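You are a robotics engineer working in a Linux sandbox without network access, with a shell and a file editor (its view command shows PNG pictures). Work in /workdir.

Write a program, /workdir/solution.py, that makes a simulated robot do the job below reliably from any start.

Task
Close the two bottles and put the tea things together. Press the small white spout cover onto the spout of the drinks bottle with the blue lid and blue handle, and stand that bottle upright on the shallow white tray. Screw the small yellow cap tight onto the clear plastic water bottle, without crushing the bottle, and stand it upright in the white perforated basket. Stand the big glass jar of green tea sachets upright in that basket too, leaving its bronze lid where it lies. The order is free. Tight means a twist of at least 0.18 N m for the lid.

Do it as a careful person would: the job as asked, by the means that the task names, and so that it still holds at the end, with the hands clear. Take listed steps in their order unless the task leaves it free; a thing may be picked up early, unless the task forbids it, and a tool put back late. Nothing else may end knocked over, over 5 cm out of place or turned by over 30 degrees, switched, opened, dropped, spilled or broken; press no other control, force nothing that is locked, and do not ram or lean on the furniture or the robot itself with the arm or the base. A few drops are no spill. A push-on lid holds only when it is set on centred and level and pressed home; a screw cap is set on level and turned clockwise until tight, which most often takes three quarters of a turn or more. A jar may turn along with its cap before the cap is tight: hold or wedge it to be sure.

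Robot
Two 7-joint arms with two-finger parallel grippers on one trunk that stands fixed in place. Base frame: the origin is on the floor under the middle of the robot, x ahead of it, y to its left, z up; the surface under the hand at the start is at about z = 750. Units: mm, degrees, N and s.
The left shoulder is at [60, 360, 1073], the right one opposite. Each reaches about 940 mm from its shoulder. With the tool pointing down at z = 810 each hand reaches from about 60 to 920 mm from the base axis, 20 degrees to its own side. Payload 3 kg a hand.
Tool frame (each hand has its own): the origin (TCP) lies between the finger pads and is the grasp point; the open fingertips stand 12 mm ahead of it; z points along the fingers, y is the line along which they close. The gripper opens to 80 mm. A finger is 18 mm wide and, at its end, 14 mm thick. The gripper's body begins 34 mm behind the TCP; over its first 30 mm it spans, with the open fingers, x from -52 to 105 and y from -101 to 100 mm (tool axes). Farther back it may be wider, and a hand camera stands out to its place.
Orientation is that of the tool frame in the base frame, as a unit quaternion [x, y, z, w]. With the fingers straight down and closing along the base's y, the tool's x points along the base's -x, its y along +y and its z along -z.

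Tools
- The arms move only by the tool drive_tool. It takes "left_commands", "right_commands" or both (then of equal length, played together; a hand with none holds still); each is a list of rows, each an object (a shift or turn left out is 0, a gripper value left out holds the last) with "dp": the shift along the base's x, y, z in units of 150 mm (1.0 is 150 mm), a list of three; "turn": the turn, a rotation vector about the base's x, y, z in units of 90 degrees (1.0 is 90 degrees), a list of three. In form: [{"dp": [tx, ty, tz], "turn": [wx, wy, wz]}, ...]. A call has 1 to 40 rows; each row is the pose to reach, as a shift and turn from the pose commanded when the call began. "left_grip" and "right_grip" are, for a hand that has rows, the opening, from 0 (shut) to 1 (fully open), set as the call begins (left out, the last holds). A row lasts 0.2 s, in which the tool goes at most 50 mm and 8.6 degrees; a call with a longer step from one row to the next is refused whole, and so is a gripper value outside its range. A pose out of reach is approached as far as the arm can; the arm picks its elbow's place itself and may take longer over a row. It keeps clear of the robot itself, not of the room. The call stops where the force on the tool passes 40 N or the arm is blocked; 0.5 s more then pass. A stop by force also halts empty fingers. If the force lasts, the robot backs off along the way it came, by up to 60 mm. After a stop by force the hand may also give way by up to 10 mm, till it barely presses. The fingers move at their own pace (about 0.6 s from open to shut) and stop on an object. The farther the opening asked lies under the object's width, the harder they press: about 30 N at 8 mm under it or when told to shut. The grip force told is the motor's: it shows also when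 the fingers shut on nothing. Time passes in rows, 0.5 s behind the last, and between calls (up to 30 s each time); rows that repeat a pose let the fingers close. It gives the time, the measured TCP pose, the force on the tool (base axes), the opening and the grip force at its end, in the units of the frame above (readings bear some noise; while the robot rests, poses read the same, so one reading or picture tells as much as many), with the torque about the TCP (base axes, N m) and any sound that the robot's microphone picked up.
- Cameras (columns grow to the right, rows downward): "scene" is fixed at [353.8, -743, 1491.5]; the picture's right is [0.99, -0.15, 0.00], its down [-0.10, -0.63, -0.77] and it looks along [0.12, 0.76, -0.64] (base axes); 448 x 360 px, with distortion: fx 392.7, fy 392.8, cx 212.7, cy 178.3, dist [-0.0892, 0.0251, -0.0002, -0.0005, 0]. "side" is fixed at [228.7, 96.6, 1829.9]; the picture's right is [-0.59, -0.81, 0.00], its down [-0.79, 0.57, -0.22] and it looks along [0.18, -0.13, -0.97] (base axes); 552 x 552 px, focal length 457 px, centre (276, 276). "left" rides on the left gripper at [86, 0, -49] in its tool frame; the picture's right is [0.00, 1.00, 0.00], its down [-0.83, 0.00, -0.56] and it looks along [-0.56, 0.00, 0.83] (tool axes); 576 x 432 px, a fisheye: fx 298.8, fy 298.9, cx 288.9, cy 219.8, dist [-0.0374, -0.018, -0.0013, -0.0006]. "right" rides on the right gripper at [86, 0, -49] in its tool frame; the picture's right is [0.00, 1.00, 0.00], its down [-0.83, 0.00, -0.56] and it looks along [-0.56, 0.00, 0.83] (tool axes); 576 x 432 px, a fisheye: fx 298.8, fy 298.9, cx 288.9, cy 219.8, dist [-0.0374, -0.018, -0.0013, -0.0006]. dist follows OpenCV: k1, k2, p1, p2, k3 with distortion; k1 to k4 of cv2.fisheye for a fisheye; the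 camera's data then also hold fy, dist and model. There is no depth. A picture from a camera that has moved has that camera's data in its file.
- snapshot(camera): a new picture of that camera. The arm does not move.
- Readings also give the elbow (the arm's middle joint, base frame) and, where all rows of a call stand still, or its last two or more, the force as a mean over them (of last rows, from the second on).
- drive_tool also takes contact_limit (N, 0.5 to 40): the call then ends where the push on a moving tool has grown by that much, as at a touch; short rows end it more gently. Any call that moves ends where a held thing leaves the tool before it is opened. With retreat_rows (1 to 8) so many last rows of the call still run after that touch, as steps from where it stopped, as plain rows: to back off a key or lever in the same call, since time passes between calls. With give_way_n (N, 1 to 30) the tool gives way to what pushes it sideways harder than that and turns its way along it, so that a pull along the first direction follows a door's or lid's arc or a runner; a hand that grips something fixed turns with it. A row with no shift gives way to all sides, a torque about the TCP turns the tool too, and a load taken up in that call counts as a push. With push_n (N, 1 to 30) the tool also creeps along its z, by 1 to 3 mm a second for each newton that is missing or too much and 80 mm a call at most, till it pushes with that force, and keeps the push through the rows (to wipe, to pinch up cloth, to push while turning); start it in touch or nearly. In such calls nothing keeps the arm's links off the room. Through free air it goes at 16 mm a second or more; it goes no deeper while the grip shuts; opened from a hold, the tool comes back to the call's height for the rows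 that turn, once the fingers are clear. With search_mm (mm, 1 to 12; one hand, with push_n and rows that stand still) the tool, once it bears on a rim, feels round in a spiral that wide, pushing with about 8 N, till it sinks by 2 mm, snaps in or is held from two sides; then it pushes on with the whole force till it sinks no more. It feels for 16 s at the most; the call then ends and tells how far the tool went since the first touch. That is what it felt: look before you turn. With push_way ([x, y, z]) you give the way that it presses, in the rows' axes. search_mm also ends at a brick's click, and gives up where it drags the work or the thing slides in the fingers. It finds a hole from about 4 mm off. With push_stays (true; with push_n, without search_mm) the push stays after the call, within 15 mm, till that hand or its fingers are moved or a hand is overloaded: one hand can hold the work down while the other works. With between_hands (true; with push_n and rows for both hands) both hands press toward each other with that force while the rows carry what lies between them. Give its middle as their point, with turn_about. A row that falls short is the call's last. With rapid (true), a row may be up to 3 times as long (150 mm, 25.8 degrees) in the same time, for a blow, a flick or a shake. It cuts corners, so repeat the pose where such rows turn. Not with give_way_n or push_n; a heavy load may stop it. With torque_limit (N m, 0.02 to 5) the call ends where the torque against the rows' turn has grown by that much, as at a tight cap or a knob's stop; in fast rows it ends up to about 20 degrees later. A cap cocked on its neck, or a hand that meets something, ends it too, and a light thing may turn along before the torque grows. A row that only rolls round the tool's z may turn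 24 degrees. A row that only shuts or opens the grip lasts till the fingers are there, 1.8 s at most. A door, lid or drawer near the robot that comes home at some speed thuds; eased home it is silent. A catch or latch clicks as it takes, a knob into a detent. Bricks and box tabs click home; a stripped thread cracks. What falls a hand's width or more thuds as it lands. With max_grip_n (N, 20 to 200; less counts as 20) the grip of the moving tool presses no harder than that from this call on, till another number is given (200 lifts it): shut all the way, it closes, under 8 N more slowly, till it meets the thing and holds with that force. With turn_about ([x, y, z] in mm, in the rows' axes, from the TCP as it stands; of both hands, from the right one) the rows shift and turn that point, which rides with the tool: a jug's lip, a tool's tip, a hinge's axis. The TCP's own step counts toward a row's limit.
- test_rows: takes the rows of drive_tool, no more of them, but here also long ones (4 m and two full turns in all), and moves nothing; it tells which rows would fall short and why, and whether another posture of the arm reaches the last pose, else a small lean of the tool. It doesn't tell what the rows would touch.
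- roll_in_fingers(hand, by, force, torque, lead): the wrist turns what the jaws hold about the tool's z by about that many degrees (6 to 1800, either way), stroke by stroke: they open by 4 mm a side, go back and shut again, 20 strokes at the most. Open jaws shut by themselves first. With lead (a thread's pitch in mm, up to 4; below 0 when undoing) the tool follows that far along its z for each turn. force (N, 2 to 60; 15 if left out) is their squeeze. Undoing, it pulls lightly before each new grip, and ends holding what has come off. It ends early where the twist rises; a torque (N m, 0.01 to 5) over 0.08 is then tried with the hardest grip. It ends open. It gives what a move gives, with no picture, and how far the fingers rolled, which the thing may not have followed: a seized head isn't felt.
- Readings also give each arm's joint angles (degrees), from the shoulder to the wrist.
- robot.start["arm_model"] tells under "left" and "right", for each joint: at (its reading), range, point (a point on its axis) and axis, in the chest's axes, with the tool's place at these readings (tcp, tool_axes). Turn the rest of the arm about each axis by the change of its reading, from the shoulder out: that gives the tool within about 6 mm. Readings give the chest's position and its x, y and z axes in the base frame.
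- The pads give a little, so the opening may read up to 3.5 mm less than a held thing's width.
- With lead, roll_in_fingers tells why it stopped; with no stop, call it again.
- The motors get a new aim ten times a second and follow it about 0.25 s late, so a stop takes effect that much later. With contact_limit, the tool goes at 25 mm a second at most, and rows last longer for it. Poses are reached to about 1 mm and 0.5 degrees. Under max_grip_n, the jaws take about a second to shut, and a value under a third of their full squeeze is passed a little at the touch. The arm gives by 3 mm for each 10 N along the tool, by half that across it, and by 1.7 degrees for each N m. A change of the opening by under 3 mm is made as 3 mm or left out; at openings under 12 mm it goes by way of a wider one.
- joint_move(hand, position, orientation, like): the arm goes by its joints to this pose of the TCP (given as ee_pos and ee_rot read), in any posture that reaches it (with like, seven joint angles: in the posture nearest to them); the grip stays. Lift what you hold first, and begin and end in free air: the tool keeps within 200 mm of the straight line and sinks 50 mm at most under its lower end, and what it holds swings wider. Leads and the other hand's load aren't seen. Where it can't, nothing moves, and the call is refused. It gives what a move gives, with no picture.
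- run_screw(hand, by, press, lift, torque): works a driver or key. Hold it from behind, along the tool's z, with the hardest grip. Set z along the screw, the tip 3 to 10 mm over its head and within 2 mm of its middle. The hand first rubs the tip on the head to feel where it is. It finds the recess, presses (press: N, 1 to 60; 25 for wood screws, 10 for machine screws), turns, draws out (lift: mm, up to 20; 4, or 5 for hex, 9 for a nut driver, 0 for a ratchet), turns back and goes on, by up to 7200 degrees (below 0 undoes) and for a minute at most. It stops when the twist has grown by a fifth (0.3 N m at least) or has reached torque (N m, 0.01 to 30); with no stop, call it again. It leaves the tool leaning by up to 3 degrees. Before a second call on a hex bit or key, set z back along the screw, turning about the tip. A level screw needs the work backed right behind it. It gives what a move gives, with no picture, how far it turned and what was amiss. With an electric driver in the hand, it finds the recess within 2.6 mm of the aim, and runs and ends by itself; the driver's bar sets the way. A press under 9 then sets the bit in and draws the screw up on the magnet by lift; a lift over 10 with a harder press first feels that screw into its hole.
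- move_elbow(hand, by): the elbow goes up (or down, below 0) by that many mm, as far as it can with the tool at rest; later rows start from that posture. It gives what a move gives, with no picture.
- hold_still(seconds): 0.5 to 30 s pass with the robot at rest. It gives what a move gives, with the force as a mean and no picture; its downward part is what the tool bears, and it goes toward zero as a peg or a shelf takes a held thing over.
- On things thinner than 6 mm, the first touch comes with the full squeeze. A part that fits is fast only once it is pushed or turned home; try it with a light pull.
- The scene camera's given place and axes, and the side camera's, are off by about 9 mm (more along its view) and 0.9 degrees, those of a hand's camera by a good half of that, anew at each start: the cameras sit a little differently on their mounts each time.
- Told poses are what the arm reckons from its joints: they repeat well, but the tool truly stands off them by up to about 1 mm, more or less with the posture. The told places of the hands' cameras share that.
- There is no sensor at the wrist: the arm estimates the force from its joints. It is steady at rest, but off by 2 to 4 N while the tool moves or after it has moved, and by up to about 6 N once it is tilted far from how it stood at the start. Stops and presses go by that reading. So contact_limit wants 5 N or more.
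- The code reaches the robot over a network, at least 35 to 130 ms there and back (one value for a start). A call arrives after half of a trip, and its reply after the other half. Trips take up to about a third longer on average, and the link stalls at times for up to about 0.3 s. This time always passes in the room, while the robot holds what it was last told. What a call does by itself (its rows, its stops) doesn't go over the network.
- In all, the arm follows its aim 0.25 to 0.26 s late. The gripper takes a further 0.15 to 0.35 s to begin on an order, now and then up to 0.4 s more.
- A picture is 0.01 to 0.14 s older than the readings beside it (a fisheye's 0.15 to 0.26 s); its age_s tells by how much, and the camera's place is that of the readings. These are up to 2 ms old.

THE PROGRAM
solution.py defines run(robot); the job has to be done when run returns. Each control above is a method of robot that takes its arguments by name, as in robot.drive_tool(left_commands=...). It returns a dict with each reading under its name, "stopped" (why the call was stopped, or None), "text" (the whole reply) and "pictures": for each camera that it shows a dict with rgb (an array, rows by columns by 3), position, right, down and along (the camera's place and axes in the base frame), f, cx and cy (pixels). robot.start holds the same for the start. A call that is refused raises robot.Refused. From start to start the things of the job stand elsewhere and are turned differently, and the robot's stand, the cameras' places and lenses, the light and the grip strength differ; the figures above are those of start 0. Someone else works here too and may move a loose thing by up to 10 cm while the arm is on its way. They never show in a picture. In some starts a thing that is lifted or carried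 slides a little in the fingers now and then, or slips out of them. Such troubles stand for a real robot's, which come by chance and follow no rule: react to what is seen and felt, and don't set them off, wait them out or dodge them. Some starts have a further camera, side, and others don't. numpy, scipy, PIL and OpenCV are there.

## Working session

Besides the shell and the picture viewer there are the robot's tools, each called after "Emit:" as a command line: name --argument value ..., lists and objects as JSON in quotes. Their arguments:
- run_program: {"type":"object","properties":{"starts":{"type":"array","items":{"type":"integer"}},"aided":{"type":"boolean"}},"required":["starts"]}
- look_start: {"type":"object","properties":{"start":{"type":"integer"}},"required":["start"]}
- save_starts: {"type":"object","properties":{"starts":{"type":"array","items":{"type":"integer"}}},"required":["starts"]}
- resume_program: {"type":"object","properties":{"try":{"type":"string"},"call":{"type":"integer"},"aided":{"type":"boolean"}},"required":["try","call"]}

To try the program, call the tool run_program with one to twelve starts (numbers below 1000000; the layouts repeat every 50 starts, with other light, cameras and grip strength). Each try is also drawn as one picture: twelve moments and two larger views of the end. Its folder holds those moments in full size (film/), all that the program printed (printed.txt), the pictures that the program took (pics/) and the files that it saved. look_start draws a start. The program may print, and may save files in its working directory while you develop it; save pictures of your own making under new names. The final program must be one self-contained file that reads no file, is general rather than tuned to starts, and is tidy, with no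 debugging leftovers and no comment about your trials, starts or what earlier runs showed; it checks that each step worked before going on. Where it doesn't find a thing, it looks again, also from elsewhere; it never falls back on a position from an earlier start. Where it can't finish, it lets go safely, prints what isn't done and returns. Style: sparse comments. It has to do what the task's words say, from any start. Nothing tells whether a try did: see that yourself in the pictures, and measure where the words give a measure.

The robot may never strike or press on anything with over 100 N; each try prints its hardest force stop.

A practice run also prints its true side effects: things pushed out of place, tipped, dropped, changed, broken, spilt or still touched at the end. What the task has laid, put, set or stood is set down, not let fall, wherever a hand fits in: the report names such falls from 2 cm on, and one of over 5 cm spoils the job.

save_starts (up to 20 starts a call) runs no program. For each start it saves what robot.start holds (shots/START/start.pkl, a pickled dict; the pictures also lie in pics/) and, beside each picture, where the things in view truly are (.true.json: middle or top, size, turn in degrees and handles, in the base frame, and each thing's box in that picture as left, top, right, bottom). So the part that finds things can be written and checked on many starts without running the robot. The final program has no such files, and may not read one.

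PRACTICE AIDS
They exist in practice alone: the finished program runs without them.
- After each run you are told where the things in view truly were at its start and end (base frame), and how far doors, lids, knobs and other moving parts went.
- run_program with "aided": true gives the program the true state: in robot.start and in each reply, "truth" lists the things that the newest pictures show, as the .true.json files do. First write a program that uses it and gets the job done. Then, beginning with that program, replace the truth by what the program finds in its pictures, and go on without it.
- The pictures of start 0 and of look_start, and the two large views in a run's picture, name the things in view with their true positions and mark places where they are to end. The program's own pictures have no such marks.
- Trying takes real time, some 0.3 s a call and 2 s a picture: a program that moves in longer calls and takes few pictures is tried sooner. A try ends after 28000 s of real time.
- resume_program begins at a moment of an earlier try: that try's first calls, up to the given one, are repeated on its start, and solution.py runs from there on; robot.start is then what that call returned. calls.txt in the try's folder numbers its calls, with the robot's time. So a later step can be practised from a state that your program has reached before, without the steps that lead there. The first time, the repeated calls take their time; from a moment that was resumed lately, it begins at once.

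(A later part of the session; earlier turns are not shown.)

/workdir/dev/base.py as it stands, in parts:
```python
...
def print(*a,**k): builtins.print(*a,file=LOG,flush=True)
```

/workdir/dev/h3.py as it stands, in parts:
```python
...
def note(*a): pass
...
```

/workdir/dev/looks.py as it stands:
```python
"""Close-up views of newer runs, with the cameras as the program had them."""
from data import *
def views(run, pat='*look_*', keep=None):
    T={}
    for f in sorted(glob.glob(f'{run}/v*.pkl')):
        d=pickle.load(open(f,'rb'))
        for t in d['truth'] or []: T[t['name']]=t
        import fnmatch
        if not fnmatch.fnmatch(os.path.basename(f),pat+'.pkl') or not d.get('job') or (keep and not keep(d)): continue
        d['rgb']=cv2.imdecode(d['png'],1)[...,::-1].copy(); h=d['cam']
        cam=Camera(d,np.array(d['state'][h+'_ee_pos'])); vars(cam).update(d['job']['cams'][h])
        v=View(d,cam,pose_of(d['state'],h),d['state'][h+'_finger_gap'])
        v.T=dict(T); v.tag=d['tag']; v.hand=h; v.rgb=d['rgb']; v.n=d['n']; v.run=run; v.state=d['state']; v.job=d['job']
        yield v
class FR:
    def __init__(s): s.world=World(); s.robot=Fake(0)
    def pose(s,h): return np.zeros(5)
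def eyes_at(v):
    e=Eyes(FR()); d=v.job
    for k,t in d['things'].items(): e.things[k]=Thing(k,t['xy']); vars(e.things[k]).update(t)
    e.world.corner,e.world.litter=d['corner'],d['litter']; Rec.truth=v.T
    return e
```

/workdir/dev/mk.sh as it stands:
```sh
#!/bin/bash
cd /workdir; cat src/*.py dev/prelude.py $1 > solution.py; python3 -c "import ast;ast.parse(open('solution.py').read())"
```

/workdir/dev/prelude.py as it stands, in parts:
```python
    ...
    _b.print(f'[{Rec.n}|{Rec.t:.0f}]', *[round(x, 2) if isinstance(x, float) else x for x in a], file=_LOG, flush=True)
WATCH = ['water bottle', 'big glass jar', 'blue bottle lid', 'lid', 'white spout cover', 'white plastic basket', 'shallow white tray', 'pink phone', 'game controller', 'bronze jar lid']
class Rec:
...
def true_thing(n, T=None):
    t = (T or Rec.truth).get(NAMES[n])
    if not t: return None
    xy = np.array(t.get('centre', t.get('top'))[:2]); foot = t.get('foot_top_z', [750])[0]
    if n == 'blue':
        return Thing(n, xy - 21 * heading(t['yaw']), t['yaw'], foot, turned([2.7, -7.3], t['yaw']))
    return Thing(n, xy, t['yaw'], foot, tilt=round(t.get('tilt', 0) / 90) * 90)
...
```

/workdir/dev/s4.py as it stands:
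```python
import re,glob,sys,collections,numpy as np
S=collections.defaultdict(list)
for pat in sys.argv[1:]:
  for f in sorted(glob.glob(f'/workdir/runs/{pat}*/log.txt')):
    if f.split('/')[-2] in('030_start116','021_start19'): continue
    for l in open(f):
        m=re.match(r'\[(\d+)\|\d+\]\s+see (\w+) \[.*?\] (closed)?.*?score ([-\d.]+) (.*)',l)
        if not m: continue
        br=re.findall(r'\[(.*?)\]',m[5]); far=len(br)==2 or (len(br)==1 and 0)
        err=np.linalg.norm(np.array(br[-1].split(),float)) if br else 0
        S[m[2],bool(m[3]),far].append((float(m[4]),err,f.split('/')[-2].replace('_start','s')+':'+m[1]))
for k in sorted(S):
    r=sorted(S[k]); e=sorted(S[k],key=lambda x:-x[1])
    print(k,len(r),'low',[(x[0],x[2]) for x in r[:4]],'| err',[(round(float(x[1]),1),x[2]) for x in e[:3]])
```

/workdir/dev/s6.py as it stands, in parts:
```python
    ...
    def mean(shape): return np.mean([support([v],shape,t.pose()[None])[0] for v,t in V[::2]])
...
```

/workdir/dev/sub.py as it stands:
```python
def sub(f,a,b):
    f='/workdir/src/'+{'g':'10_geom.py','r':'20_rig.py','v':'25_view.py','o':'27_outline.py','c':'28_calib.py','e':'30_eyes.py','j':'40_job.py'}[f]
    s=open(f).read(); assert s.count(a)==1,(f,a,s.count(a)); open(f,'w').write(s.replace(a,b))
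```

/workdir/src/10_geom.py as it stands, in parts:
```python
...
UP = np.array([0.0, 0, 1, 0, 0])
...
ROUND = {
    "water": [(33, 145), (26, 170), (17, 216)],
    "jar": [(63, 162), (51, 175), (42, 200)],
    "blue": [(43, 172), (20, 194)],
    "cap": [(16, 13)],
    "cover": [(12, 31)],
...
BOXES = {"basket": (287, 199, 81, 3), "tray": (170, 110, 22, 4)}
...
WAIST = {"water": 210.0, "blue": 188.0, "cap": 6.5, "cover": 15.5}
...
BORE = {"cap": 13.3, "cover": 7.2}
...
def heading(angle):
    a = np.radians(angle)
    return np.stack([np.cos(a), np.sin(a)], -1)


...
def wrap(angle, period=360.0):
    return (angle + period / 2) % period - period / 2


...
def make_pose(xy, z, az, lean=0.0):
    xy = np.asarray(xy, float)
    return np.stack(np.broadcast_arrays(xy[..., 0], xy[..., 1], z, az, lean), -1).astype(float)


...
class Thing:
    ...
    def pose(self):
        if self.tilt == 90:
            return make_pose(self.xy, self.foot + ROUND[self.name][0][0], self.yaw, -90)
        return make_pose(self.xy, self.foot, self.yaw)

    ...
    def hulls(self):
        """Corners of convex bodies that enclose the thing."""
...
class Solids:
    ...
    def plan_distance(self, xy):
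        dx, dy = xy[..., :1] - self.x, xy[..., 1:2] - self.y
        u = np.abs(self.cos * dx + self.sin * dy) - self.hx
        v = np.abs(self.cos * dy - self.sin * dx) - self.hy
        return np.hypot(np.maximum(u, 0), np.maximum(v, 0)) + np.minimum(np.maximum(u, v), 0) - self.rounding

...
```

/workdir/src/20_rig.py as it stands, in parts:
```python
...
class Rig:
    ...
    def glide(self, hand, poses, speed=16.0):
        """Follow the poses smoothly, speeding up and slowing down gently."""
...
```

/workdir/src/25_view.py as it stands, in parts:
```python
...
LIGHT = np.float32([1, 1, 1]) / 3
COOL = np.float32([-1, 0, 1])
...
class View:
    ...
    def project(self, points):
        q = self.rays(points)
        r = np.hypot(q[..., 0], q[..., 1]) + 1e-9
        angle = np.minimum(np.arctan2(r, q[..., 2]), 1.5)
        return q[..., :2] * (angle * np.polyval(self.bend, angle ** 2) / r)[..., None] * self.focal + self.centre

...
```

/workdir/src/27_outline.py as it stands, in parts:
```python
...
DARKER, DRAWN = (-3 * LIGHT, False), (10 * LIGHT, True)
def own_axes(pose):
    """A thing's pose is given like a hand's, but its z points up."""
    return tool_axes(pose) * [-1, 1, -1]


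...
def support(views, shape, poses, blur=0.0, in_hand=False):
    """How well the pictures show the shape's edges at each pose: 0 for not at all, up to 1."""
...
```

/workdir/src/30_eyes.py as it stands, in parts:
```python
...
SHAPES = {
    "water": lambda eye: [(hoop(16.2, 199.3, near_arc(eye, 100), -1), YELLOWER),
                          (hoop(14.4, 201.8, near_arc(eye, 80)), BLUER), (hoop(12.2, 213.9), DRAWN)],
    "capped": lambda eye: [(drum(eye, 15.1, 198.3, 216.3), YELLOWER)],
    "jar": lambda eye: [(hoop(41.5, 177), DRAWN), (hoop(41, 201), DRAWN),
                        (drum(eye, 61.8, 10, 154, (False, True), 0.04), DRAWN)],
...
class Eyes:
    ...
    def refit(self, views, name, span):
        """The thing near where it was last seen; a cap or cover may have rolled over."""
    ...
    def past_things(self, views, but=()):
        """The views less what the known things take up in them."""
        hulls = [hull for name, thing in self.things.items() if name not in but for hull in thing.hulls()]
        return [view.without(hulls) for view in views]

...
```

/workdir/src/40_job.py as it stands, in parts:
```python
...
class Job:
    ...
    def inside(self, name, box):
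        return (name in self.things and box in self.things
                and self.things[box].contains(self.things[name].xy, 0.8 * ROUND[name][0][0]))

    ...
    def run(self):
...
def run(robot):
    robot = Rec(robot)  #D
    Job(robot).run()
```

```bash
cd /workdir && cat dev/sub.py && cat > dev/ed.py <<'E'
from sub import sub
sub('o','''DARKER, DRAWN = (-3 * LIGHT, False), (10 * LIGHT, True)''','''DARKER, DRAWN = (-3 * LIGHT, False), (10 * LIGHT, True)
HOLLOW = (COOL - 3 * LIGHT, False)''')
sub('e','''-WAIST[name]), DARKER)], pose''','''-WAIST[name]), HOLLOW)], pose''')
sub('e','return dark > 0.22','return dark > 0.19')
sub('j','''        if rig.pose(hand)[2] > end[2] + 36:
            rig.glide(hand, [end + UP * 32], 12)''','''        if rig.pose(hand)[2] > end[2] + 55:
            rig.glide(hand, [end + UP * 50], 12)''')
sub('j','''13 if box == "tray" else 28)''','''13 if box == "tray" else 42)''')
E
(cd dev; python3 ed.py); python3 dev/s4.py 032 033
```

```text
def sub(f,a,b):
    f='/workdir/src/'+{'g':'10_geom.py','r':'20_rig.py','v':'25_view.py','o':'27_outline.py','c':'28_calib.py','e':'30_eyes.py','j':'40_job.py'}[f]
    s=open(f).read(); assert s.count(a)==1,(f,a,s.count(a)); open(f,'w').write(s.replace(a,b))
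('basket', False, True) 150 low [(1.4, '033s156:247'), (1.43, '033s157:197'), (1.43, '033s157:133'), (1.44, '033s156:359')] | err [(3.9, '033s164:98'), (3.9, '033s164:247'), (3.6, '033s164:165')]
('blue', False, 0) 73 low [(1.77, '032s123:207'), (1.78, '032s129:223'), (1.79, '033s153:202'), (1.87, '033s157:210')] | err [(3.9, '033s156:265'), (3.0, '032s150:164'), (2.6, '033s154:158')]
('blue', False, True) 124 low [(1.3, '032s122:183'), (1.5, '032s116:182'), (1.68, '033s158:188'), (1.7, '033s155:184')] | err [(6.1, '033s155:184'), (4.4, '033s157:197'), (2.8, '033s160:189')]
('blue', True, 0) 48 low [(1.52, '033s156:336'), (1.52, '033s156:328'), (1.52, '033s160:209'), (1.64, '032s127:209')] | err [(5.1, '033s160:209'), (3.8, '033s159:242'), (3.3, '032s150:221')]
('blue', True, True) 26 low [(1.37, '032s122:229'), (1.49, '032s116:232'), (1.63, '033s158:237'), (1.67, '033s157:247')] | err [(3.8, '033s157:247'), (2.9, '033s159:262'), (2.9, '033s155:229')]
('cap', False, 0) 53 low [(2.03, '032s124:47'), (2.07, '033s158:44'), (2.07, '032s124:44'), (2.07, '032s125:45')] | err [(2.9, '033s156:44'), (2.8, '033s156:88'), (2.7, '033s156:90')]
('cap', False, True) 31 low [(2.18, '033s163:30'), (2.21, '032s128:30'), (2.23, '032s126:64'), (2.25, '033s156:30')] | err [(2.0, '033s155:30'), (1.6, '033s158:30'), (1.3, '032s126:214')]
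('cover', False, 0) 54 low [(1.26, '032s116:185'), (1.34, '033s154:190'), (1.44, '033s154:192'), (1.71, '032s116:187')] | err [(1.9, '032s127:185'), (1.8, '033s162:198'), (1.7, '032s127:187')]
('cover', False, True) 124 low [(1.58, '033s164:30'), (1.65, '032s125:30'), (1.65, '032s123:30'), (1.69, '033s154:30')] | err [(1.7, '033s155:91'), (1.5, '032s124:151'), (1.5, '033s155:184')]
('jar', False, 0) 25 low [(1.4, '032s125:95'), (1.43, '032s151:95'), (1.44, '033s163:97'), (1.52, '032s128:98')] | err [(10.1, '032s125:95'), (4.7, '033s156:178'), (3.7, '033s156:141')]
('jar', False, True) 150 low [(1.52, '032s128:30'), (1.54, '032s116:30'), (1.57, '032s123:30'), (1.58, '032s125:30')] | err [(7.5, '033s157:168'), (7.5, '032s151:157'), (7.4, '032s151:129')]
('tray', False, True) 151 low [(0.97, '033s157:91'), (1.04, '033s157:133'), (1.18, '033s157:247'), (1.21, '033s157:197')] | err [(6.8, '033s157:197'), (5.2, '033s157:91'), (4.7, '033s157:247')]
('water', False, 0) 122 low [(1.58, '032s125:51'), (1.65, '032s125:53'), (1.76, '033s159:63'), (1.77, '032s129:49')] | err [(3.9, '033s156:95'), (3.3, '033s156:102'), (3.2, '033s162:62')]
('water', False, True) 31 low [(1.98, '033s153:30'), (2.03, '033s159:30'), (2.2, '033s163:30'), (2.22, '033s162:30')] | err [(2.4, '033s162:30'), (2.2, '033s155:30'), (2.1, '033s160:30')]
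('water', True, 0) 48 low [(1.8, '032s128:133'), (1.8, '032s116:70'), (1.81, '032s124:74'), (1.85, '032s127:73')] | err [(2.5, '033s156:214'), (2.4, '033s164:132'), (2.2, '033s156:118')]
('water', True, True) 122 low [(0.4, '033s156:247'), (0.48, '033s156:292'), (0.52, '033s156:359'), (2.53, '032s128:167')] | err [(481.5, '033s156:247'), (476.0, '033s156:359'), (471.5, '033s156:292')]
```

```bash
cd /workdir && grep "see tray\|confirm\|corner" runs/033_start157/log.txt runs/029_start107/log.txt | cut -c1-200; cat > dev/t9.py <<'E'
from looks import *
tiles=[]
for v in views('/workdir/runs/033_start157','*survey',keep=lambda d: 115<d['n']<134):
    t=v.T['shallow white tray']; im=v.rgb[...,::-1].copy()
    pose=make_pose(t['centre'][:2],750,t['yaw'])
    pts=pose[:3]+SHAPES['tray'](None)[0][0][0]@own_axes(pose).T
    for p in v.project(pts): cv2.circle(im,tuple(int(x) for x in p),1,(0,0,255),-1)
    cv2.putText(im,f'{v.n} {v.hand} {support([v],SHAPES["tray"],pose[None])[0]:.2f}',(3,15),0,0.5,(0,255,255),1); tiles.append(im)
print(len(tiles))
cv2.imwrite('/workdir/view/t9.png',np.vstack([np.hstack(tiles[:3]),np.hstack(tiles[3:6])]))
E
python3 dev/t9.py
```

```text
runs/033_start157/log.txt:[30|60] corner [300.  442.5] [array([ 4. ,  1.4, 21.6, -1. ,  0.3,  0.1]), array([-0.3, -0.6, -0.8, -0.3, -0.1, -0.1])]
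runs/033_start157/log.txt:[30|60]   see tray [377.1 293.2]   score 1.79 [1.8] [-0.9  1.2] -0.1
runs/033_start157/log.txt:[91|238]   see tray [378.3 297.2]   score 0.97 [ 1.   0.8  0.5  0.2  0.8  0.7 -0. ] [0.3 5.2] 0.2
runs/033_start157/log.txt:[101|268]   see tray [376.9 292.7]   score 1.69 [1.7] [-1.1  0.7] -0.6
runs/033_start157/log.txt:[109|290]   confirm basket 0.37 0.37 50.0 [0.8 1.5 0.  0.3 0. ]
runs/033_start157/log.txt:[133|345]   see tray [376.8 293.6]   score 1.04 [1.  0.9 0.5 0.2 0.3 0.  0.3] [-1.2  1.6] -0.1
runs/033_start157/log.txt:[141|369]   confirm basket 0.57 0.57 53.0 [-0.1  3.1  0.   0.   0. ]
runs/033_start157/log.txt:[168|430]   see tray [377.1 293.1]   score 1.7 [1.7] [-0.9  1.1] 0.5
runs/033_start157/log.txt:[176|452]   confirm tray 0.46 0.46 33.0 [ 0.4 -1.7  0.   0.1  0. ]
runs/033_start157/log.txt:[197|495]   see tray [384.4 289.8]   score 1.21 [1.2 1.  0.2 0.7 0.4 0.5 0.3] [ 6.4 -2.2] 0.9
runs/033_start157/log.txt:[247|588]   see tray [382.3 290. ]   score 1.18 [1.2 1.  0.3 0.4 0.7 0.5 0.5] [ 4.3 -2. ] -0.0
runs/029_start107/log.txt:[30|58] corner [300.  442.5] [array([ 1.3,  0.9, -0.6, -0.4,  0.1, -0.6]), array([-3.6, -0.6,  5.7, -0. ,  0. , -0.5])]
runs/029_start107/log.txt:[30|58]   see tray [377.2 292.1]   score 1.91 [1.9] [-0.8  0.1] -0.3
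runs/029_start107/log.txt:[95|248]   see tray [376.8 291.7]   score 1.51 [1.5 1.3 0.6 0.3 0.8 0.8 0.2] [-1.2 -0.3] -0.6
runs/029_start107/log.txt:[103|273]   confirm basket 0.38 0.38 54.0 [-1.1  2.3  0.  -0.1  0. ]
runs/029_start107/log.txt:[127|323]   see tray [376.6 291.6]   score 1.43 [1.4 1.2 0.6 0.3 0.3 0.2 0.5] [-1.4 -0.4] -0.8
runs/029_start107/log.txt:[135|348]   confirm basket 0.56 0.56 53.0 [-1.1  1.9  0.  -0.1  0. ]
runs/029_start107/log.txt:[159|400]   see tray [376.1 292.6]   score 2.13 [2.1] [-1.9  0.6] -1.2
runs/029_start107/log.txt:[167|422]   confirm tray 0.4 0.4 33.0 [ 0.3 -0.1  0.   1.8  0. ]
runs/029_start107/log.txt:[188|465]   see tray [381.4 288.1]   score 1.35 [1.3 1.1 0.3 0.3 0.5 0.4 0.4] [ 3.4 -3.9] 2.0
runs/029_start107/log.txt:[195|486]   confirm tray 0.42 0.42 32.0 [-4.6  4.4  0.  -1.1  0. ]
runs/029_start107/log.txt:[219|540]   see tray [380.  289.4]   score 1.3 [1.3 1.1 0.3 0.4 0.6 0.4 0.7] [ 2.  -2.6] 2.2
runs/029_start107/log.txt:[269|625]   see tray [381.9 288. ]   score 1.38 [1.4 0.3 1.2 0.5 0.6 0.4 0.7] [ 3.9 -4. ] 2.1
6
```

View /workdir/view/t9.png

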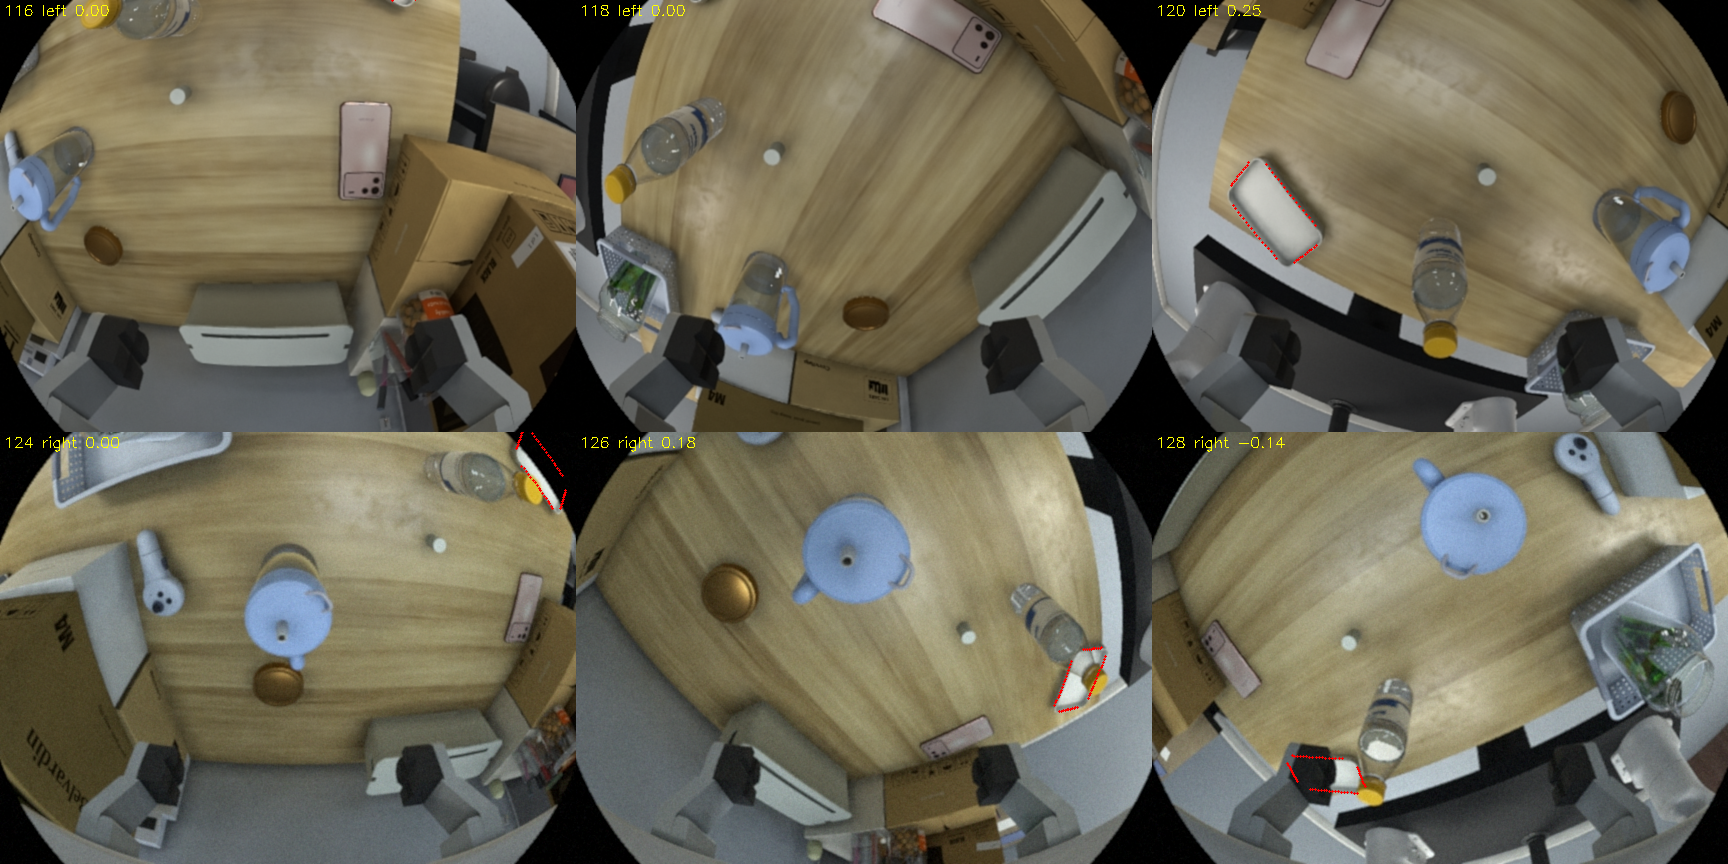

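```bash
cd /workdir && cat dev/rep.py | head -40; nproc; cat > dev/t10.py <<'E'
from looks import *
import re,off,multiprocessing as mp
def quiet(*a): pass
def one(run):
    L=open(run+'/log.txt').read(); out=[]
    ends=sorted({int(m[1]) for m in re.finditer(r'\[(\d+)\|\d+\]\s+see basket',L)})[1:]
    V=list(views(run,'*survey'))
    for n in ends:
        vs=[v for v in V if v.n<=n][-6:]
        cams={}
        for v in vs: v.camera=cams.setdefault(v.hand,v.camera)
        e=eyes_at(vs[-1])
        for name in BOXES:
            u=true_thing(name,vs[-1].T)
            if u is None or name not in e.things: continue
            r=[]
            for w in (vs,e.past_things(vs,BOXES)):
                t,s=e.refit(w,name,8); r+= [s,np.linalg.norm(t.xy-u.xy),abs(wrap(t.yaw-u.yaw,180))]
            out.append((name,run.split('/')[-1],n,*r))
    return out
if __name__=='__main__':
    runs=sorted(glob.glob('/workdir/runs/03[23]_start*'))
    with mp.Pool(4) as p: R=sum(p.map(one,runs),[])
    for name in BOXES:
        A=np.array([r[3:] for r in R if r[0]==name])
        np.set_printoptions(precision=2)
        print(name,len(A)); print(' min',A.min(0)); print(' p5',np.percentile(A,5,axis=0)); print(' mean',A.mean(0)); print(' p95',np.percentile(A,95,axis=0)); print(' max',A.max(0))
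E
time python3 dev/t10.py
```

```text
"""The stand-in, begun from the state saved with a picture of a run."""
from mock import *
import mock
def job_from(run,n):
    run='/workdir/runs/'+run
    f=[f for f in sorted(glob.glob(f'{run}/v*.pkl')) if int(os.path.basename(f)[1:4])<=n][-1]
    d=pickle.load(open(f,'rb'))
    job=Job(MRobot(int(run.split('start')[1])%30)); r=job.rig; r.job=job.eyes.job=job; job.target=None
    r.calls=0; r.bad=set(); r.room=(99,); r.worst=(0,)
    load_job(job,d['job']); job.eyes.true=World(); job.eyes.true.corner=job.world.corner
    r.state=dict(r.state,**d['state'])
    return job
def why(rig,hand,route,width=80,every=1):
    q,path,ok=rig.follow(hand,route); room=rig.clearance(hand,q,path,width)
    print(np.c_[path,np.degrees(q),room,100*rig.arms[hand].strain(q)][::every].round().astype(int),ok)
2
basket 126
 min [1.17 0.09 0.   1.37 0.07 0.  ]
 p5 [1.21 0.33 0.05 1.59 0.33 0.03]
 mean [1.66 1.46 0.27 1.92 1.46 0.26]
 p95 [1.91 2.83 0.58 2.13 2.74 0.53]
 max [2.14 3.94 0.84 2.16 4.28 0.69]
tray 126
 min [0.81 0.05 0.   1.21 0.05 0.02]
 p5 [1.22 0.3  0.03 1.73 0.33 0.05]
 mean [1.98 1.2  0.41 2.29 1.34 0.47]
 p95 [2.52 2.69 0.94 2.54 3.14 1.09]
 max [2.67 6.75 1.33 2.67 8.86 2.97]
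real	0m43.927s
user	1m23.878s
sys	0m1.609s
```

```bash
cd /workdir && cat > dev/ed.py <<'E'
from sub import sub
sub('e','''        if name in BORE:
            views = self.past_things(views, BORE)
''','''        for kind in (BORE, BOXES):
            if name in kind:
                views = self.past_things(views, kind)
''')
E
(cd dev; python3 ed.py); cat dev/e17.py | head -30; cat > dev/e19.py <<'E'


_steps = Job.steps
_seen = set()
def _shifted(self):
    out = []
    for s in _steps(self):
        def act(s=s):
            rng = np.random.default_rng(int(abs(self.rig.robot.start['left_ee_pos'][0]) * 10) + Rec.n)
            names = {'screw': ['water', 'cap'], 'stand the jar': ['jar', 'basket'], 'stand the water': ['water', 'basket'],
                     'stand the drinks': ['blue', 'tray'], 'press': ['cover', 'blue']}
            for key, group in names.items():
                if s.text.startswith(key) and key not in _seen:
                    _seen.add(key)
                    name = group[rng.integers(2)]
                    t = self.things.get(name)
                    if t is None: continue
                    riders = [n for n in self.things if n in ROUND and name in BOXES and self.inside(n, name)]
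                    under = [b for b in BOXES if name in ROUND and self.inside(name, b)]
                    group = [name, *riders, *under]
                    solids = self.world.solids(group)
                    for _ in range(200):
                        d = rng.uniform(10, 100) * heading(rng.uniform(0, 360))
                        pts = np.concatenate([h[:, :2] for n in group for h in self.things[n].hulls()]) + d
                        if solids.plan_distance(pts).min() > 5 and pts[:, 0].min() > self.world.corner[0]:
                            for n in group: self.things[n].xy = self.things[n].xy + d
                            note('SHIFTED', group, d)
                            break
            s.act()
        out.append(s._replace(act=act))
    return out
Job.steps = _shifted
E
dev/mk.sh dev/e19.py
```

```text
def run(robot):
    """The whole job, but the drinks bottle and the capped water bottle are toppled once, where they can be raised."""
    rng = np.random.default_rng(int(sum(robot.start['left_ee_pos']) * 10))
    robot = Rec(robot); job = Job(robot); rig = job.rig
    fell, put_in = Counter(), job.put_in
    def toppling(n, box):
        if n != 'jar' and not fell[n]:
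            fell[n] += 1; old = job.things[n]; S = job.world.solids([n])
            spots, spare = job.world.free_spots(45, [n])
            for spot in [old.xy] + spread(spots[np.argsort(np.linalg.norm(spots - (600, 0), axis=1) - 2 * spare)], 50, 8):
                for yaw in rng.permutation(np.arange(-180, 180, 15)):
                    t = Thing(n, spot + 230 * heading(yaw), yaw, closed=old.closed, tilt=90); c = np.array(t.columns())
                    if (S.plan_distance(c[:, :2]).min(-1) - c[:, 2]).min() < 12 or c[:, 0].min() < job.world.corner[0] + 40: continue
                    try: job.plan_raising(t)
                    except Setback: continue
                    for h in HANDS:
                        for az in HEADINGS * SIDE[h]:
                            s = -1 if abs(wrap(az - yaw)) < 8 else 1 if abs(wrap(az + 180 - yaw)) < 8 else 0
                            g = make_pose(spot, TABLE + 190, az); e = g + np.r_[110 * heading(yaw), -5, 0, 33 * s]
                            if s and np.isfinite(rig.rate(h, np.array([g, e]), 50, solids=S)).all():
                                if spot is not old.xy: job.move_thing(n, [Thing(n, spot)])
                                g = job.take(h, n, np.array([az, 0, 0])); rig.glide(h, [g + np.r_[55 * heading(yaw), 8, 0, 16 * s], g + np.r_[110 * heading(yaw), -3, 0, 33 * s]])
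                                job.let_go(h, n); tr(n); note('TOPPLED', n, t.xy, yaw); raise Setback('toppled on purpose')
        put_in(n, box)
    job.put_in = toppling
    job.run()
```

Emit:
run_program --starts '[165,166,167,168,169,170,171,172]' --aided true

```text
start 165: the program ran to its end; ended at 980 s after 406 calls; force stops 0; side effects: none; picture: runs/034_start165/film.png
truly, at the start (base frame, mm): blue bottle lid middle [719.0, -30.0, 920.0], turned 174.0 degrees; water bottle middle [887.0, 160.0, 856.0], turned 103.0 degrees; blue drinks bottle middle [699.0, -27.0, 831.0], turned 174.0 degrees; shallow white tray middle [507.0, 318.0, 761.0], turned -82.0 degrees; white basket top [521.0, -249.0, 753.0], turned -84.0 degrees; big glass jar middle [855.0, 11.0, 850.0], turned -90.0 degrees; tall carton inner long flap middle [926.0, 441.0, 1288.0], turned to 168.3 degrees (shut 0.0, open 175.0); green bag of rice crackers middle [895.0, -470.0, 1145.0], turned -88.0 degrees; white plastic basket middle [521.0, -249.0, 790.0], turned -84.0 degrees; biscuit tub lid middle [967.0, 439.0, 1025.0], turned -90.0 degrees; controller thumb stick middle [788.0, -330.0, 802.0], turned to 0.0 degrees (shut 0.0, open 22.0); controller grip button middle [729.0, -318.0, 770.0], slid to -0.0 (shut 0.0, open 3.0); lid middle [730.0, 200.0, 756.0], turned -90.0 degrees; game controller middle [739.0, -324.0, 773.0], turned -88.0 degrees
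truly, at the end (base frame, mm): blue bottle lid middle [508.0, 315.0, 924.0], turned 173.0 degrees; water bottle middle [529.0, -318.0, 859.0], turned 105.0 degrees; blue drinks bottle middle [489.0, 319.0, 835.0], turned 173.0 degrees; shallow white tray middle [507.0, 318.0, 761.0], turned -82.0 degrees; white basket top [521.0, -249.0, 753.0], turned -84.0 degrees; big glass jar middle [516.0, -204.0, 853.0], turned -89.0 degrees; white spout cover middle [507.0, 322.0, 939.0], turned -92.0 degrees; lid middle [529.0, -318.0, 963.0], turned -176.0 degrees
truly, parts that move: tall carton inner long flap turns from 0 (shut) to 175 (open) degrees: 168.3 at the start, 168.3 to 168.3 on the way, 168.3 at the end; controller thumb stick turns from 0 (shut) to 22 (open) degrees: 0 at the start, 0 to 0 on the way, 0 at the end; controller grip button slides from 0 (shut) to 3 (open) mm: -0 at the start, -0 to -0 on the way, -0 at the end; controller menu button slides from 0 (shut) to 1 (open) mm: -0 at the start, -0 to -0 on the way, -0 at the end; controller power button slides from 0 (shut) to 1 (open) mm: -0 at the start, -0 to -0 on the way, -0 at the end
setback (screw the cap tight onto the water bottle): the cap isn't where it was
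setback (stand the jar in the basket): the basket isn't where it was
setback (stand the water bottle in the basket): the water isn't where it was
setback (stand the drinks bottle on the tray): the tray isn't where it was
setback (press the cover onto the spout): the blue isn't where it was

start 166: the program ran to its end; ended at 884 s after 375 calls; force stops 0; side effects: none; picture: runs/034_start166/film.png
truly, at the start (base frame, mm): blue bottle lid middle [740.0, -280.0, 920.0], turned 157.0 degrees; water bottle middle [807.0, 30.0, 856.0], turned -154.0 degrees; blue drinks bottle middle [722.0, -271.0, 831.0], turned 157.0 degrees; shallow white tray middle [418.0, 217.0, 761.0], turned -50.0 degrees; white basket top [407.0, -147.0, 753.0], turned 86.0 degrees; big glass jar middle [755.0, -88.0, 850.0], turned -90.0 degrees; tall carton inner long flap middle [826.0, 341.0, 1288.0], turned to 168.3 degrees (shut 0.0, open 175.0); lid middle [630.0, 100.0, 756.0], turned -90.0 degrees; white plastic basket middle [407.0, -147.0, 790.0], turned 86.0 degrees; white spout cover middle [590.0, -10.0, 765.0], turned -90.0 degrees; biscuit tub lid middle [867.0, 339.0, 1025.0], turned -90.0 degrees
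truly, at the end (base frame, mm): blue bottle lid middle [417.0, 216.0, 924.0], turned 157.0 degrees; water bottle middle [403.0, -216.0, 859.0], turned -155.0 degrees; blue drinks bottle middle [399.0, 225.0, 835.0], turned 157.0 degrees; shallow white tray middle [418.0, 217.0, 761.0], turned -50.0 degrees; white basket top [407.0, -147.0, 753.0], turned 86.0 degrees; big glass jar middle [407.0, -102.0, 853.0], turned -87.0 degrees; lid middle [403.0, -216.0, 963.0], turned -1.0 degrees; white spout cover middle [418.0, 223.0, 939.0], turned 134.0 degrees
truly, parts that move: tall carton inner long flap turns from 0 (shut) to 175 (open) degrees: 168.3 at the start, 168.3 to 168.3 on the way, 168.3 at the end; tall carton near short flap turns from 0 (shut) to 175 (open) degrees: -0 at the start, -0 to -0 on the way, -0 at the end; controller thumb stick turns from 0 (shut) to 22 (open) degrees: 0 at the start, 0 to 0 on the way, 0 at the end; controller menu button slides from 0 (shut) to 1 (open) mm: -0 at the start, -0 to -0 on the way, -0 at the end; controller power button slides from 0 (shut) to 1 (open) mm: -0 at the start, -0 to -0 on the way, -0 at the end; controller grip button slides from 0 (shut) to 3 (open) mm: -0 at the start, -0 to -0 on the way, -0 at the end
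setback (screw the cap tight onto the water bottle): the water isn't where it was
setback (stand the jar in the basket): the basket isn't where it was
setback (stand the water bottle in the basket): the water isn't where it was
setback (stand the drinks bottle on the tray): the tray isn't where it was
setback (press the cover onto the spout): the blue isn't where it was

start 167: the program ran to its end; ended at 1095 s after 454 calls; force stops 0; side effects: none; picture: runs/034_start167/film.png
truly, at the start (base frame, mm): blue bottle lid middle [783.0, -215.0, 920.0], turned 21.0 degrees; water bottle middle [966.0, 300.0, 856.0], turned -59.0 degrees; blue drinks bottle middle [802.0, -209.0, 831.0], turned 21.0 degrees; shallow white tray middle [488.0, 304.0, 761.0], turned 59.0 degrees; white basket top [610.0, -150.0, 753.0], turned -90.0 degrees; big glass jar middle [855.0, 11.0, 850.0], turned -90.0 degrees; white plastic basket middle [610.0, -150.0, 790.0], turned -90.0 degrees; controller grip button middle [729.0, -318.0, 770.0], slid to -0.0 (shut 0.0, open 3.0); controller thumb stick middle [788.0, -330.0, 802.0], turned to 0.0 degrees (shut 0.0, open 22.0); game controller middle [739.0, -324.0, 773.0], turned -88.0 degrees; green bag of rice crackers middle [895.0, -470.0, 1145.0], turned -88.0 degrees; tall carton inner long flap middle [926.0, 441.0, 1288.0], turned to 168.3 degrees (shut 0.0, open 175.0)
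truly, at the end (base frame, mm): blue bottle lid middle [490.0, 305.0, 924.0], turned 21.0 degrees; water bottle middle [611.0, -83.0, 859.0], turned -85.0 degrees; blue drinks bottle middle [509.0, 311.0, 835.0], turned 21.0 degrees; shallow white tray middle [488.0, 304.0, 761.0], turned 59.0 degrees; white basket top [610.0, -150.0, 753.0], turned -90.0 degrees; big glass jar middle [611.0, -193.0, 853.0], turned -90.0 degrees; white spout cover middle [494.0, 299.0, 939.0], turned -59.0 degrees
truly, parts that move: controller grip button slides from 0 (shut) to 3 (open) mm: -0 at the start, -0 to -0 on the way, -0 at the end; controller thumb stick turns from 0 (shut) to 22 (open) degrees: 0 at the start, 0 to 0 on the way, 0 at the end; tall carton inner long flap turns from 0 (shut) to 175 (open) degrees: 168.3 at the start, 168.3 to 168.3 on the way, 168.3 at the end; controller menu button slides from 0 (shut) to 1 (open) mm: -0 at the start, -0 to -0 on the way, -0 at the end; controller power button slides from 0 (shut) to 1 (open) mm: -0 at the start, -0 to -0 on the way, -0 at the end
setback (screw the cap tight onto the water bottle): the water isn't where it was
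setback (screw the cap tight onto the water bottle): the water didn't arrive: stopped in row 7 (left hand): the held thing left the tool; the commanded pose is now the measured one
setback (stand the jar in the basket): the basket isn't where it was
setback (stand the jar in the basket): the jar didn't arrive: stopped in row 8 (left hand): the held thing left the tool; the commanded pose is now the measured one
setback (stand the drinks bottle on the tray): the tray isn't where it was
setback (press the cover onto the spout): the cover isn't where it was
setback (stand the water bottle in the basket): the basket isn't where it was

start 168: the program ran to its end; ended at 977 s after 407 calls; force stops 0; side effects: basket was pushed out of place; picture: runs/034_start168/film.png
truly, at the start (base frame, mm): blue bottle lid middle [652.0, -184.0, 920.0], turned -38.0 degrees; water bottle middle [866.0, -65.0, 856.0], turned 4.0 degrees; blue drinks bottle middle [667.0, -197.0, 831.0], turned -38.0 degrees; shallow white tray middle [357.0, 145.0, 761.0], turned 69.0 degrees; white basket top [354.0, -305.0, 753.0], turned -79.0 degrees; big glass jar middle [705.0, -39.0, 850.0], turned -90.0 degrees; green bag of rice crackers middle [745.0, -520.0, 1145.0], turned -88.0 degrees; big parcel middle [749.0, -595.0, 1015.0], turned -93.0 degrees; controller thumb stick middle [638.0, -380.0, 802.0], turned to 0.0 degrees (shut 0.0, open 22.0); tall carton inner long flap middle [776.0, 391.0, 1288.0], turned to 168.3 degrees (shut 0.0, open 175.0); white spout cover middle [540.0, 40.0, 765.0], turned -90.0 degrees; game controller middle [589.0, -374.0, 773.0], turned -88.0 degrees; tea sachet middle [662.0, -27.0, 819.0], turned 79.0 degrees;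 controller grip button middle [579.0, -368.0, 770.0], slid to -0.0 (shut 0.0, open 3.0); lid middle [580.0, 150.0, 756.0], turned -90.0 degrees; tea sachet middle [673.0, -43.0, 822.0], turned -79.0 degrees
truly, at the end (base frame, mm): blue bottle lid middle [360.0, 146.0, 924.0], turned -39.0 degrees; water bottle middle [398.0, -365.0, 859.0], turned -3.0 degrees; blue drinks bottle middle [375.0, 133.0, 835.0], turned -39.0 degrees; shallow white tray middle [357.0, 145.0, 761.0], turned 69.0 degrees; white basket top [407.0, -432.0, 753.0], turned -81.0 degrees; big glass jar middle [399.0, -506.0, 853.0], turned -69.0 degrees; lid middle [398.0, -365.0, 963.0], turned -2.0 degrees; tea sachet middle [366.0, -504.0, 822.0], turned -65.0 degrees; tea sachet middle [354.0, -512.0, 822.0], turned 100.0 degrees; tea sachet middle [383.0, -476.0, 821.0], turned -130.0 degrees; tea sachet middle [398.0, -503.0, 822.0], turned 97.0 degrees; tea sachet middle [417.0, -531.0, 820.0], turned 43.0 degrees; tea sachet middle [415.0, -496.0, 819.0], turned 53.0 degrees; tea sachet middle [425.0, -506.0, 820.0], turned 40.0 degrees; white plastic basket middle [407.0, -432.0, 790.0], turned -81.0 degrees
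truly, parts that move: controller thumb stick turns from 0 (shut) to 22 (open) degrees: 0 at the start, 0 to 0 on the way, 0 at the end; tall carton inner long flap turns from 0 (shut) to 175 (open) degrees: 168.3 at the start, 168.3 to 168.3 on the way, 168.3 at the end; controller grip button slides from 0 (shut) to 3 (open) mm: -0 at the start, -0 to -0 on the way, -0 at the end; controller menu button slides from 0 (shut) to 1 (open) mm: -0 at the start, -0 to -0 on the way, -0 at the end; controller power button slides from 0 (shut) to 1 (open) mm: -0 at the start, -0 to -0 on the way, -0 at the end
setback (screw the cap tight onto the water bottle): the water isn't where it was
setback (stand the jar in the basket): the basket isn't where it was
setback (stand the water bottle in the basket): the basket isn't where it was
setback (stand the drinks bottle on the tray): the tray isn't where it was
setback (press the cover onto the spout): the cover isn't where it was
setback (stand the jar in the basket): the jar wasn't gripped

start 169: the program ran to its end; ended at 846 s after 330 calls; force stops 0; side effects: none; picture: runs/034_start169/film.png
truly, at the start (base frame, mm): blue bottle lid middle [633.0, -269.0, 920.0], turned -110.0 degrees; water bottle middle [779.0, 160.0, 856.0], turned 64.0 degrees; blue drinks bottle middle [625.0, -288.0, 831.0], turned -110.0 degrees; shallow white tray middle [392.0, 119.0, 761.0], turned -59.0 degrees; white basket top [331.0, -170.0, 753.0], turned -13.0 degrees; big glass jar middle [655.0, -88.0, 850.0], turned -90.0 degrees; green bag of rice crackers middle [696.0, -570.0, 1145.0], turned -88.0 degrees; tall carton inner long flap middle [726.0, 341.0, 1288.0], turned to 168.3 degrees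 (shut 0.0, open 175.0); biscuit tub lid middle [767.0, 339.0, 1025.0], turned -90.0 degrees; biscuit tub middle [767.0, 339.0, 966.0], turned -90.0 degrees; controller menu button middle [580.0, -409.0, 796.0], slid to -0.0 (shut 0.0, open 1.0); controller thumb stick middle [588.0, -430.0, 802.0], turned to 0.0 degrees (shut 0.0, open 22.0); lid middle [530.0, 100.0, 756.0], turned -90.0 degrees; pink phone middle [589.0, 251.0, 755.0], turned -87.0 degrees; tea sachet middle [623.0, -93.0, 822.0], turned -79.0 degrees; tea sachet middle [666.0, -117.0, 818.0], turned 31.0 degrees
truly, at the end (base frame, mm): blue bottle lid middle [394.0, 122.0, 924.0], turned -110.0 degrees; water bottle middle [263.0, -153.0, 859.0], turned -163.0 degrees; blue drinks bottle middle [386.0, 104.0, 835.0], turned -110.0 degrees; shallow white tray middle [392.0, 119.0, 761.0], turned -59.0 degrees; white basket top [331.0, -170.0, 753.0], turned -13.0 degrees; big glass jar middle [375.0, -181.0, 853.0], turned -84.0 degrees; lid middle [263.0, -153.0, 963.0], turned 19.0 degrees; green bag of rice crackers middle [696.0, -570.0, 1145.0], turned -88.0 degrees
truly, parts that move: tall carton inner long flap turns from 0 (shut) to 175 (open) degrees: 168.3 at the start, 168.3 to 168.3 on the way, 168.3 at the end; controller menu button slides from 0 (shut) to 1 (open) mm: -0 at the start, -0 to -0 on the way, -0 at the end; controller thumb stick turns from 0 (shut) to 22 (open) degrees: 0 at the start, 0 to 0 on the way, 0 at the end; controller grip button slides from 0 (shut) to 3 (open) mm: -0 at the start, -0 to -0 on the way, -0 at the end; controller power button slides from 0 (shut) to 1 (open) mm: -0 at the start, -0 to -0 on the way, -0 at the end
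setback (screw the cap tight onto the water bottle): the water isn't where it was
setback (stand the jar in the basket): the jar has moved or turned over
setback (stand the water bottle in the basket): the basket isn't where it was
setback (stand the drinks bottle on the tray): the blue isn't where it was
setback (press the cover onto the spout): the blue isn't where it was

start 170: the program ran to its end; ended at 761 s after 333 calls; force stops 0; side effects: none; picture: runs/034_start170/film.png
truly, at the start (base frame, mm): blue bottle lid middle [687.0, -263.0, 920.0], turned -17.0 degrees; water bottle middle [829.0, 36.0, 856.0], turned -118.0 degrees; blue drinks bottle middle [706.0, -270.0, 831.0], turned -17.0 degrees; shallow white tray middle [486.0, 181.0, 761.0], turned -140.0 degrees; white basket top [405.0, -237.0, 753.0], turned 84.0 degrees; big glass jar middle [755.0, -88.0, 850.0], turned -90.0 degrees; tall carton inner long flap middle [826.0, 341.0, 1288.0], turned to 168.3 degrees (shut 0.0, open 175.0); biscuit tub lid middle [867.0, 339.0, 1025.0], turned -90.0 degrees; biscuit tub middle [867.0, 339.0, 966.0], turned -90.0 degrees; pink pen cap middle [965.0, 278.0, 1012.0], turned -90.0 degrees; red pen cap middle [948.0, 335.0, 999.0], turned -86.0 degrees; red pen middle [938.0, 316.0, 961.0], turned -86.0 degrees; black marker middle [958.0, 313.0, 963.0], turned -85.0 degrees; black marker cap middle [972.0, 330.0, 1003.0], turned -85.0 degrees; clear pen holder middle [947.0, 309.0, 947.0], turned -98.0 degrees; pink pen middle [967.0, 291.0, 967.0], turned -90.0 degrees
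truly, at the end (base frame, mm): blue bottle lid middle [487.0, 182.0, 924.0], turned -16.0 degrees; water bottle middle [398.0, -308.0, 859.0], turned -125.0 degrees; blue drinks bottle middle [505.0, 176.0, 835.0], turned -16.0 degrees; shallow white tray middle [486.0, 181.0, 761.0], turned -140.0 degrees; white basket top [405.0, -237.0, 753.0], turned 84.0 degrees; big glass jar middle [411.0, -195.0, 853.0], turned -90.0 degrees; lid middle [398.0, -308.0, 963.0], turned -51.0 degrees
truly, parts that move: tall carton inner long flap turns from 0 (shut) to 175 (open) degrees: 168.3 at the start, 168.3 to 168.3 on the way, 168.3 at the end; controller thumb stick turns from 0 (shut) to 22 (open) degrees: 0 at the start, 0 to 0 on the way, 0 at the end; controller grip button slides from 0 (shut) to 3 (open) mm: -0 at the start, -0 to -0 on the way, -0 at the end; tall carton near short flap turns from 0 (shut) to 175 (open) degrees: -0 at the start, -0 to -0 on the way, -0 at the end; controller menu button slides from 0 (shut) to 1 (open) mm: -0 at the start, -0 to -0 on the way, -0 at the end; controller power button slides from 0 (shut) to 1 (open) mm: -0 at the start, -0 to -0 on the way, -0 at the end
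setback (screw the cap tight onto the water bottle): the cap isn't where it was
setback (stand the jar in the basket): the basket isn't where it was
setback (stand the water bottle in the basket): the water isn't where it was
setback (stand the drinks bottle on the tray): the blue isn't where it was

start 171: the program ran to its end; ended at 956 s after 383 calls; force stops 0; side effects: none; picture: runs/034_start171/film.png
truly, at the start (base frame, mm): blue bottle lid middle [701.0, -227.0, 920.0], turned 56.0 degrees; water bottle middle [873.0, 110.0, 856.0], turned 92.0 degrees; blue drinks bottle middle [713.0, -212.0, 831.0], turned 56.0 degrees; shallow white tray middle [443.0, 70.0, 761.0], turned -116.0 degrees; white basket top [467.0, -229.0, 753.0], turned 77.0 degrees; big glass jar middle [805.0, -39.0, 850.0], turned -90.0 degrees; green bag of rice crackers middle [845.0, -520.0, 1145.0], turned -88.0 degrees; controller thumb stick middle [738.0, -380.0, 802.0], turned to 0.0 degrees (shut 0.0, open 22.0); controller grip button middle [679.0, -368.0, 770.0], slid to -0.0 (shut 0.0, open 3.0); white plastic basket middle [467.0, -229.0, 790.0], turned 77.0 degrees; game controller middle [689.0, -374.0, 773.0], turned -88.0 degrees; big parcel middle [849.0, -595.0, 1015.0], turned -93.0 degrees; big white box middle [741.0, -585.0, 827.0], turned -92.0 degrees; tall carton inner long flap middle [876.0, 391.0, 1288.0], turned to 168.3 degrees (shut 0.0, open 175.0)
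truly, at the end (base frame, mm): blue bottle lid middle [444.0, 70.0, 924.0], turned 57.0 degrees; water bottle middle [451.0, -296.0, 859.0], turned 107.0 degrees; blue drinks bottle middle [455.0, 86.0, 835.0], turned 57.0 degrees; shallow white tray middle [443.0, 70.0, 761.0], turned -116.0 degrees; white basket top [467.0, -229.0, 753.0], turned 77.0 degrees; big glass jar middle [480.0, -187.0, 853.0], turned -90.0 degrees; lid middle [451.0, -296.0, 963.0], turned -133.0 degrees
truly, parts that move: controller thumb stick turns from 0 (shut) to 22 (open) degrees: 0 at the start, 0 to 0 on the way, 0 at the end; controller grip button slides from 0 (shut) to 3 (open) mm: -0 at the start, -0 to -0 on the way, -0 at the end; tall carton inner long flap turns from 0 (shut) to 175 (open) degrees: 168.3 at the start, 168.3 to 168.3 on the way, 168.3 at the end; controller menu button slides from 0 (shut) to 1 (open) mm: -0 at the start, -0 to -0 on the way, -0 at the end; controller power button slides from 0 (shut) to 1 (open) mm: -0 at the start, -0 to -0 on the way, -0 at the end
setback (screw the cap tight onto the water bottle): the cap isn't where it was
setback (screw the cap tight onto the water bottle): the cap wasn't gripped
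setback (stand the jar in the basket): the basket isn't where it was
setback (stand the water bottle in the basket): the basket isn't where it was

start 172: the program ran to its end; ended at 1081 s after 438 calls; force stops 0; side effects: none; picture: runs/034_start172/film.png
truly, at the start (base frame, mm): blue bottle lid middle [664.0, -237.0, 920.0], turned 60.0 degrees; water bottle middle [806.0, 238.0, 856.0], turned 1.0 degrees; blue drinks bottle middle [675.0, -220.0, 831.0], turned 60.0 degrees; shallow white tray middle [415.0, 281.0, 761.0], turned 12.0 degrees; white basket top [378.0, -140.0, 753.0], turned -21.0 degrees; big glass jar middle [705.0, -39.0, 850.0], turned -90.0 degrees; green bag of rice crackers middle [745.0, -520.0, 1145.0], turned -88.0 degrees; tall carton inner long flap middle [776.0, 391.0, 1288.0], turned to 168.3 degrees (shut 0.0, open 175.0); biscuit tub lid middle [817.0, 389.0, 1025.0], turned -90.0 degrees; biscuit tub middle [817.0, 389.0, 966.0], turned -90.0 degrees; lid middle [580.0, 150.0, 756.0], turned -90.0 degrees; white spout cover middle [540.0, 40.0, 765.0], turned -90.0 degrees; controller thumb stick middle [638.0, -380.0, 802.0], turned to 0.0 degrees (shut 0.0, open 22.0); tea sachet middle [698.0, -6.0, 818.0], turned -154.0 degrees; tea sachet middle [662.0, -27.0, 819.0], turned 79.0 degrees; pink pen cap middle [915.0, 328.0, 1012.0], turned -90.0 degrees
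truly, at the end (base frame, mm): blue bottle lid middle [415.0, 282.0, 924.0], turned 61.0 degrees; water bottle middle [443.0, -162.0, 859.0], turned -15.0 degrees; blue drinks bottle middle [426.0, 299.0, 835.0], turned 61.0 degrees; shallow white tray middle [415.0, 281.0, 761.0], turned 12.0 degrees; white basket top [378.0, -140.0, 753.0], turned -21.0 degrees; big glass jar middle [336.0, -123.0, 853.0], turned -86.0 degrees; white spout cover middle [422.0, 280.0, 939.0], turned -56.0 degrees; tall carton near short flap middle [684.0, 568.0, 1276.0], turned to -0.0 degrees (shut 0.0, open 175.0)
truly, parts that move: tall carton inner long flap turns from 0 (shut) to 175 (open) degrees: 168.3 at the start, 168.3 to 168.3 on the way, 168.3 at the end; controller thumb stick turns from 0 (shut) to 22 (open) degrees: 0 at the start, 0 to 0 on the way, 0 at the end; controller grip button slides from 0 (shut) to 3 (open) mm: -0 at the start, -0 to -0 on the way, -0 at the end; tall carton near short flap turns from 0 (shut) to 175 (open) degrees: -0 at the start, -0 to -0 on the way, -0 at the end; controller menu button slides from 0 (shut) to 1 (open) mm: -0 at the start, -0 to -0 on the way, -0 at the end; controller power button slides from 0 (shut) to 1 (open) mm: -0 at the start, -0 to -0 on the way, -0 at the end
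setback (screw the cap tight onto the water bottle): the water isn't where it was
setback (stand the jar in the basket): the basket isn't where it was
setback (stand the jar in the basket): the jar didn't arrive: stopped in row 7 (right hand): the held thing left the tool; the commanded pose is now the measured one
setback (press the cover onto the spout): the blue isn't where it was
```

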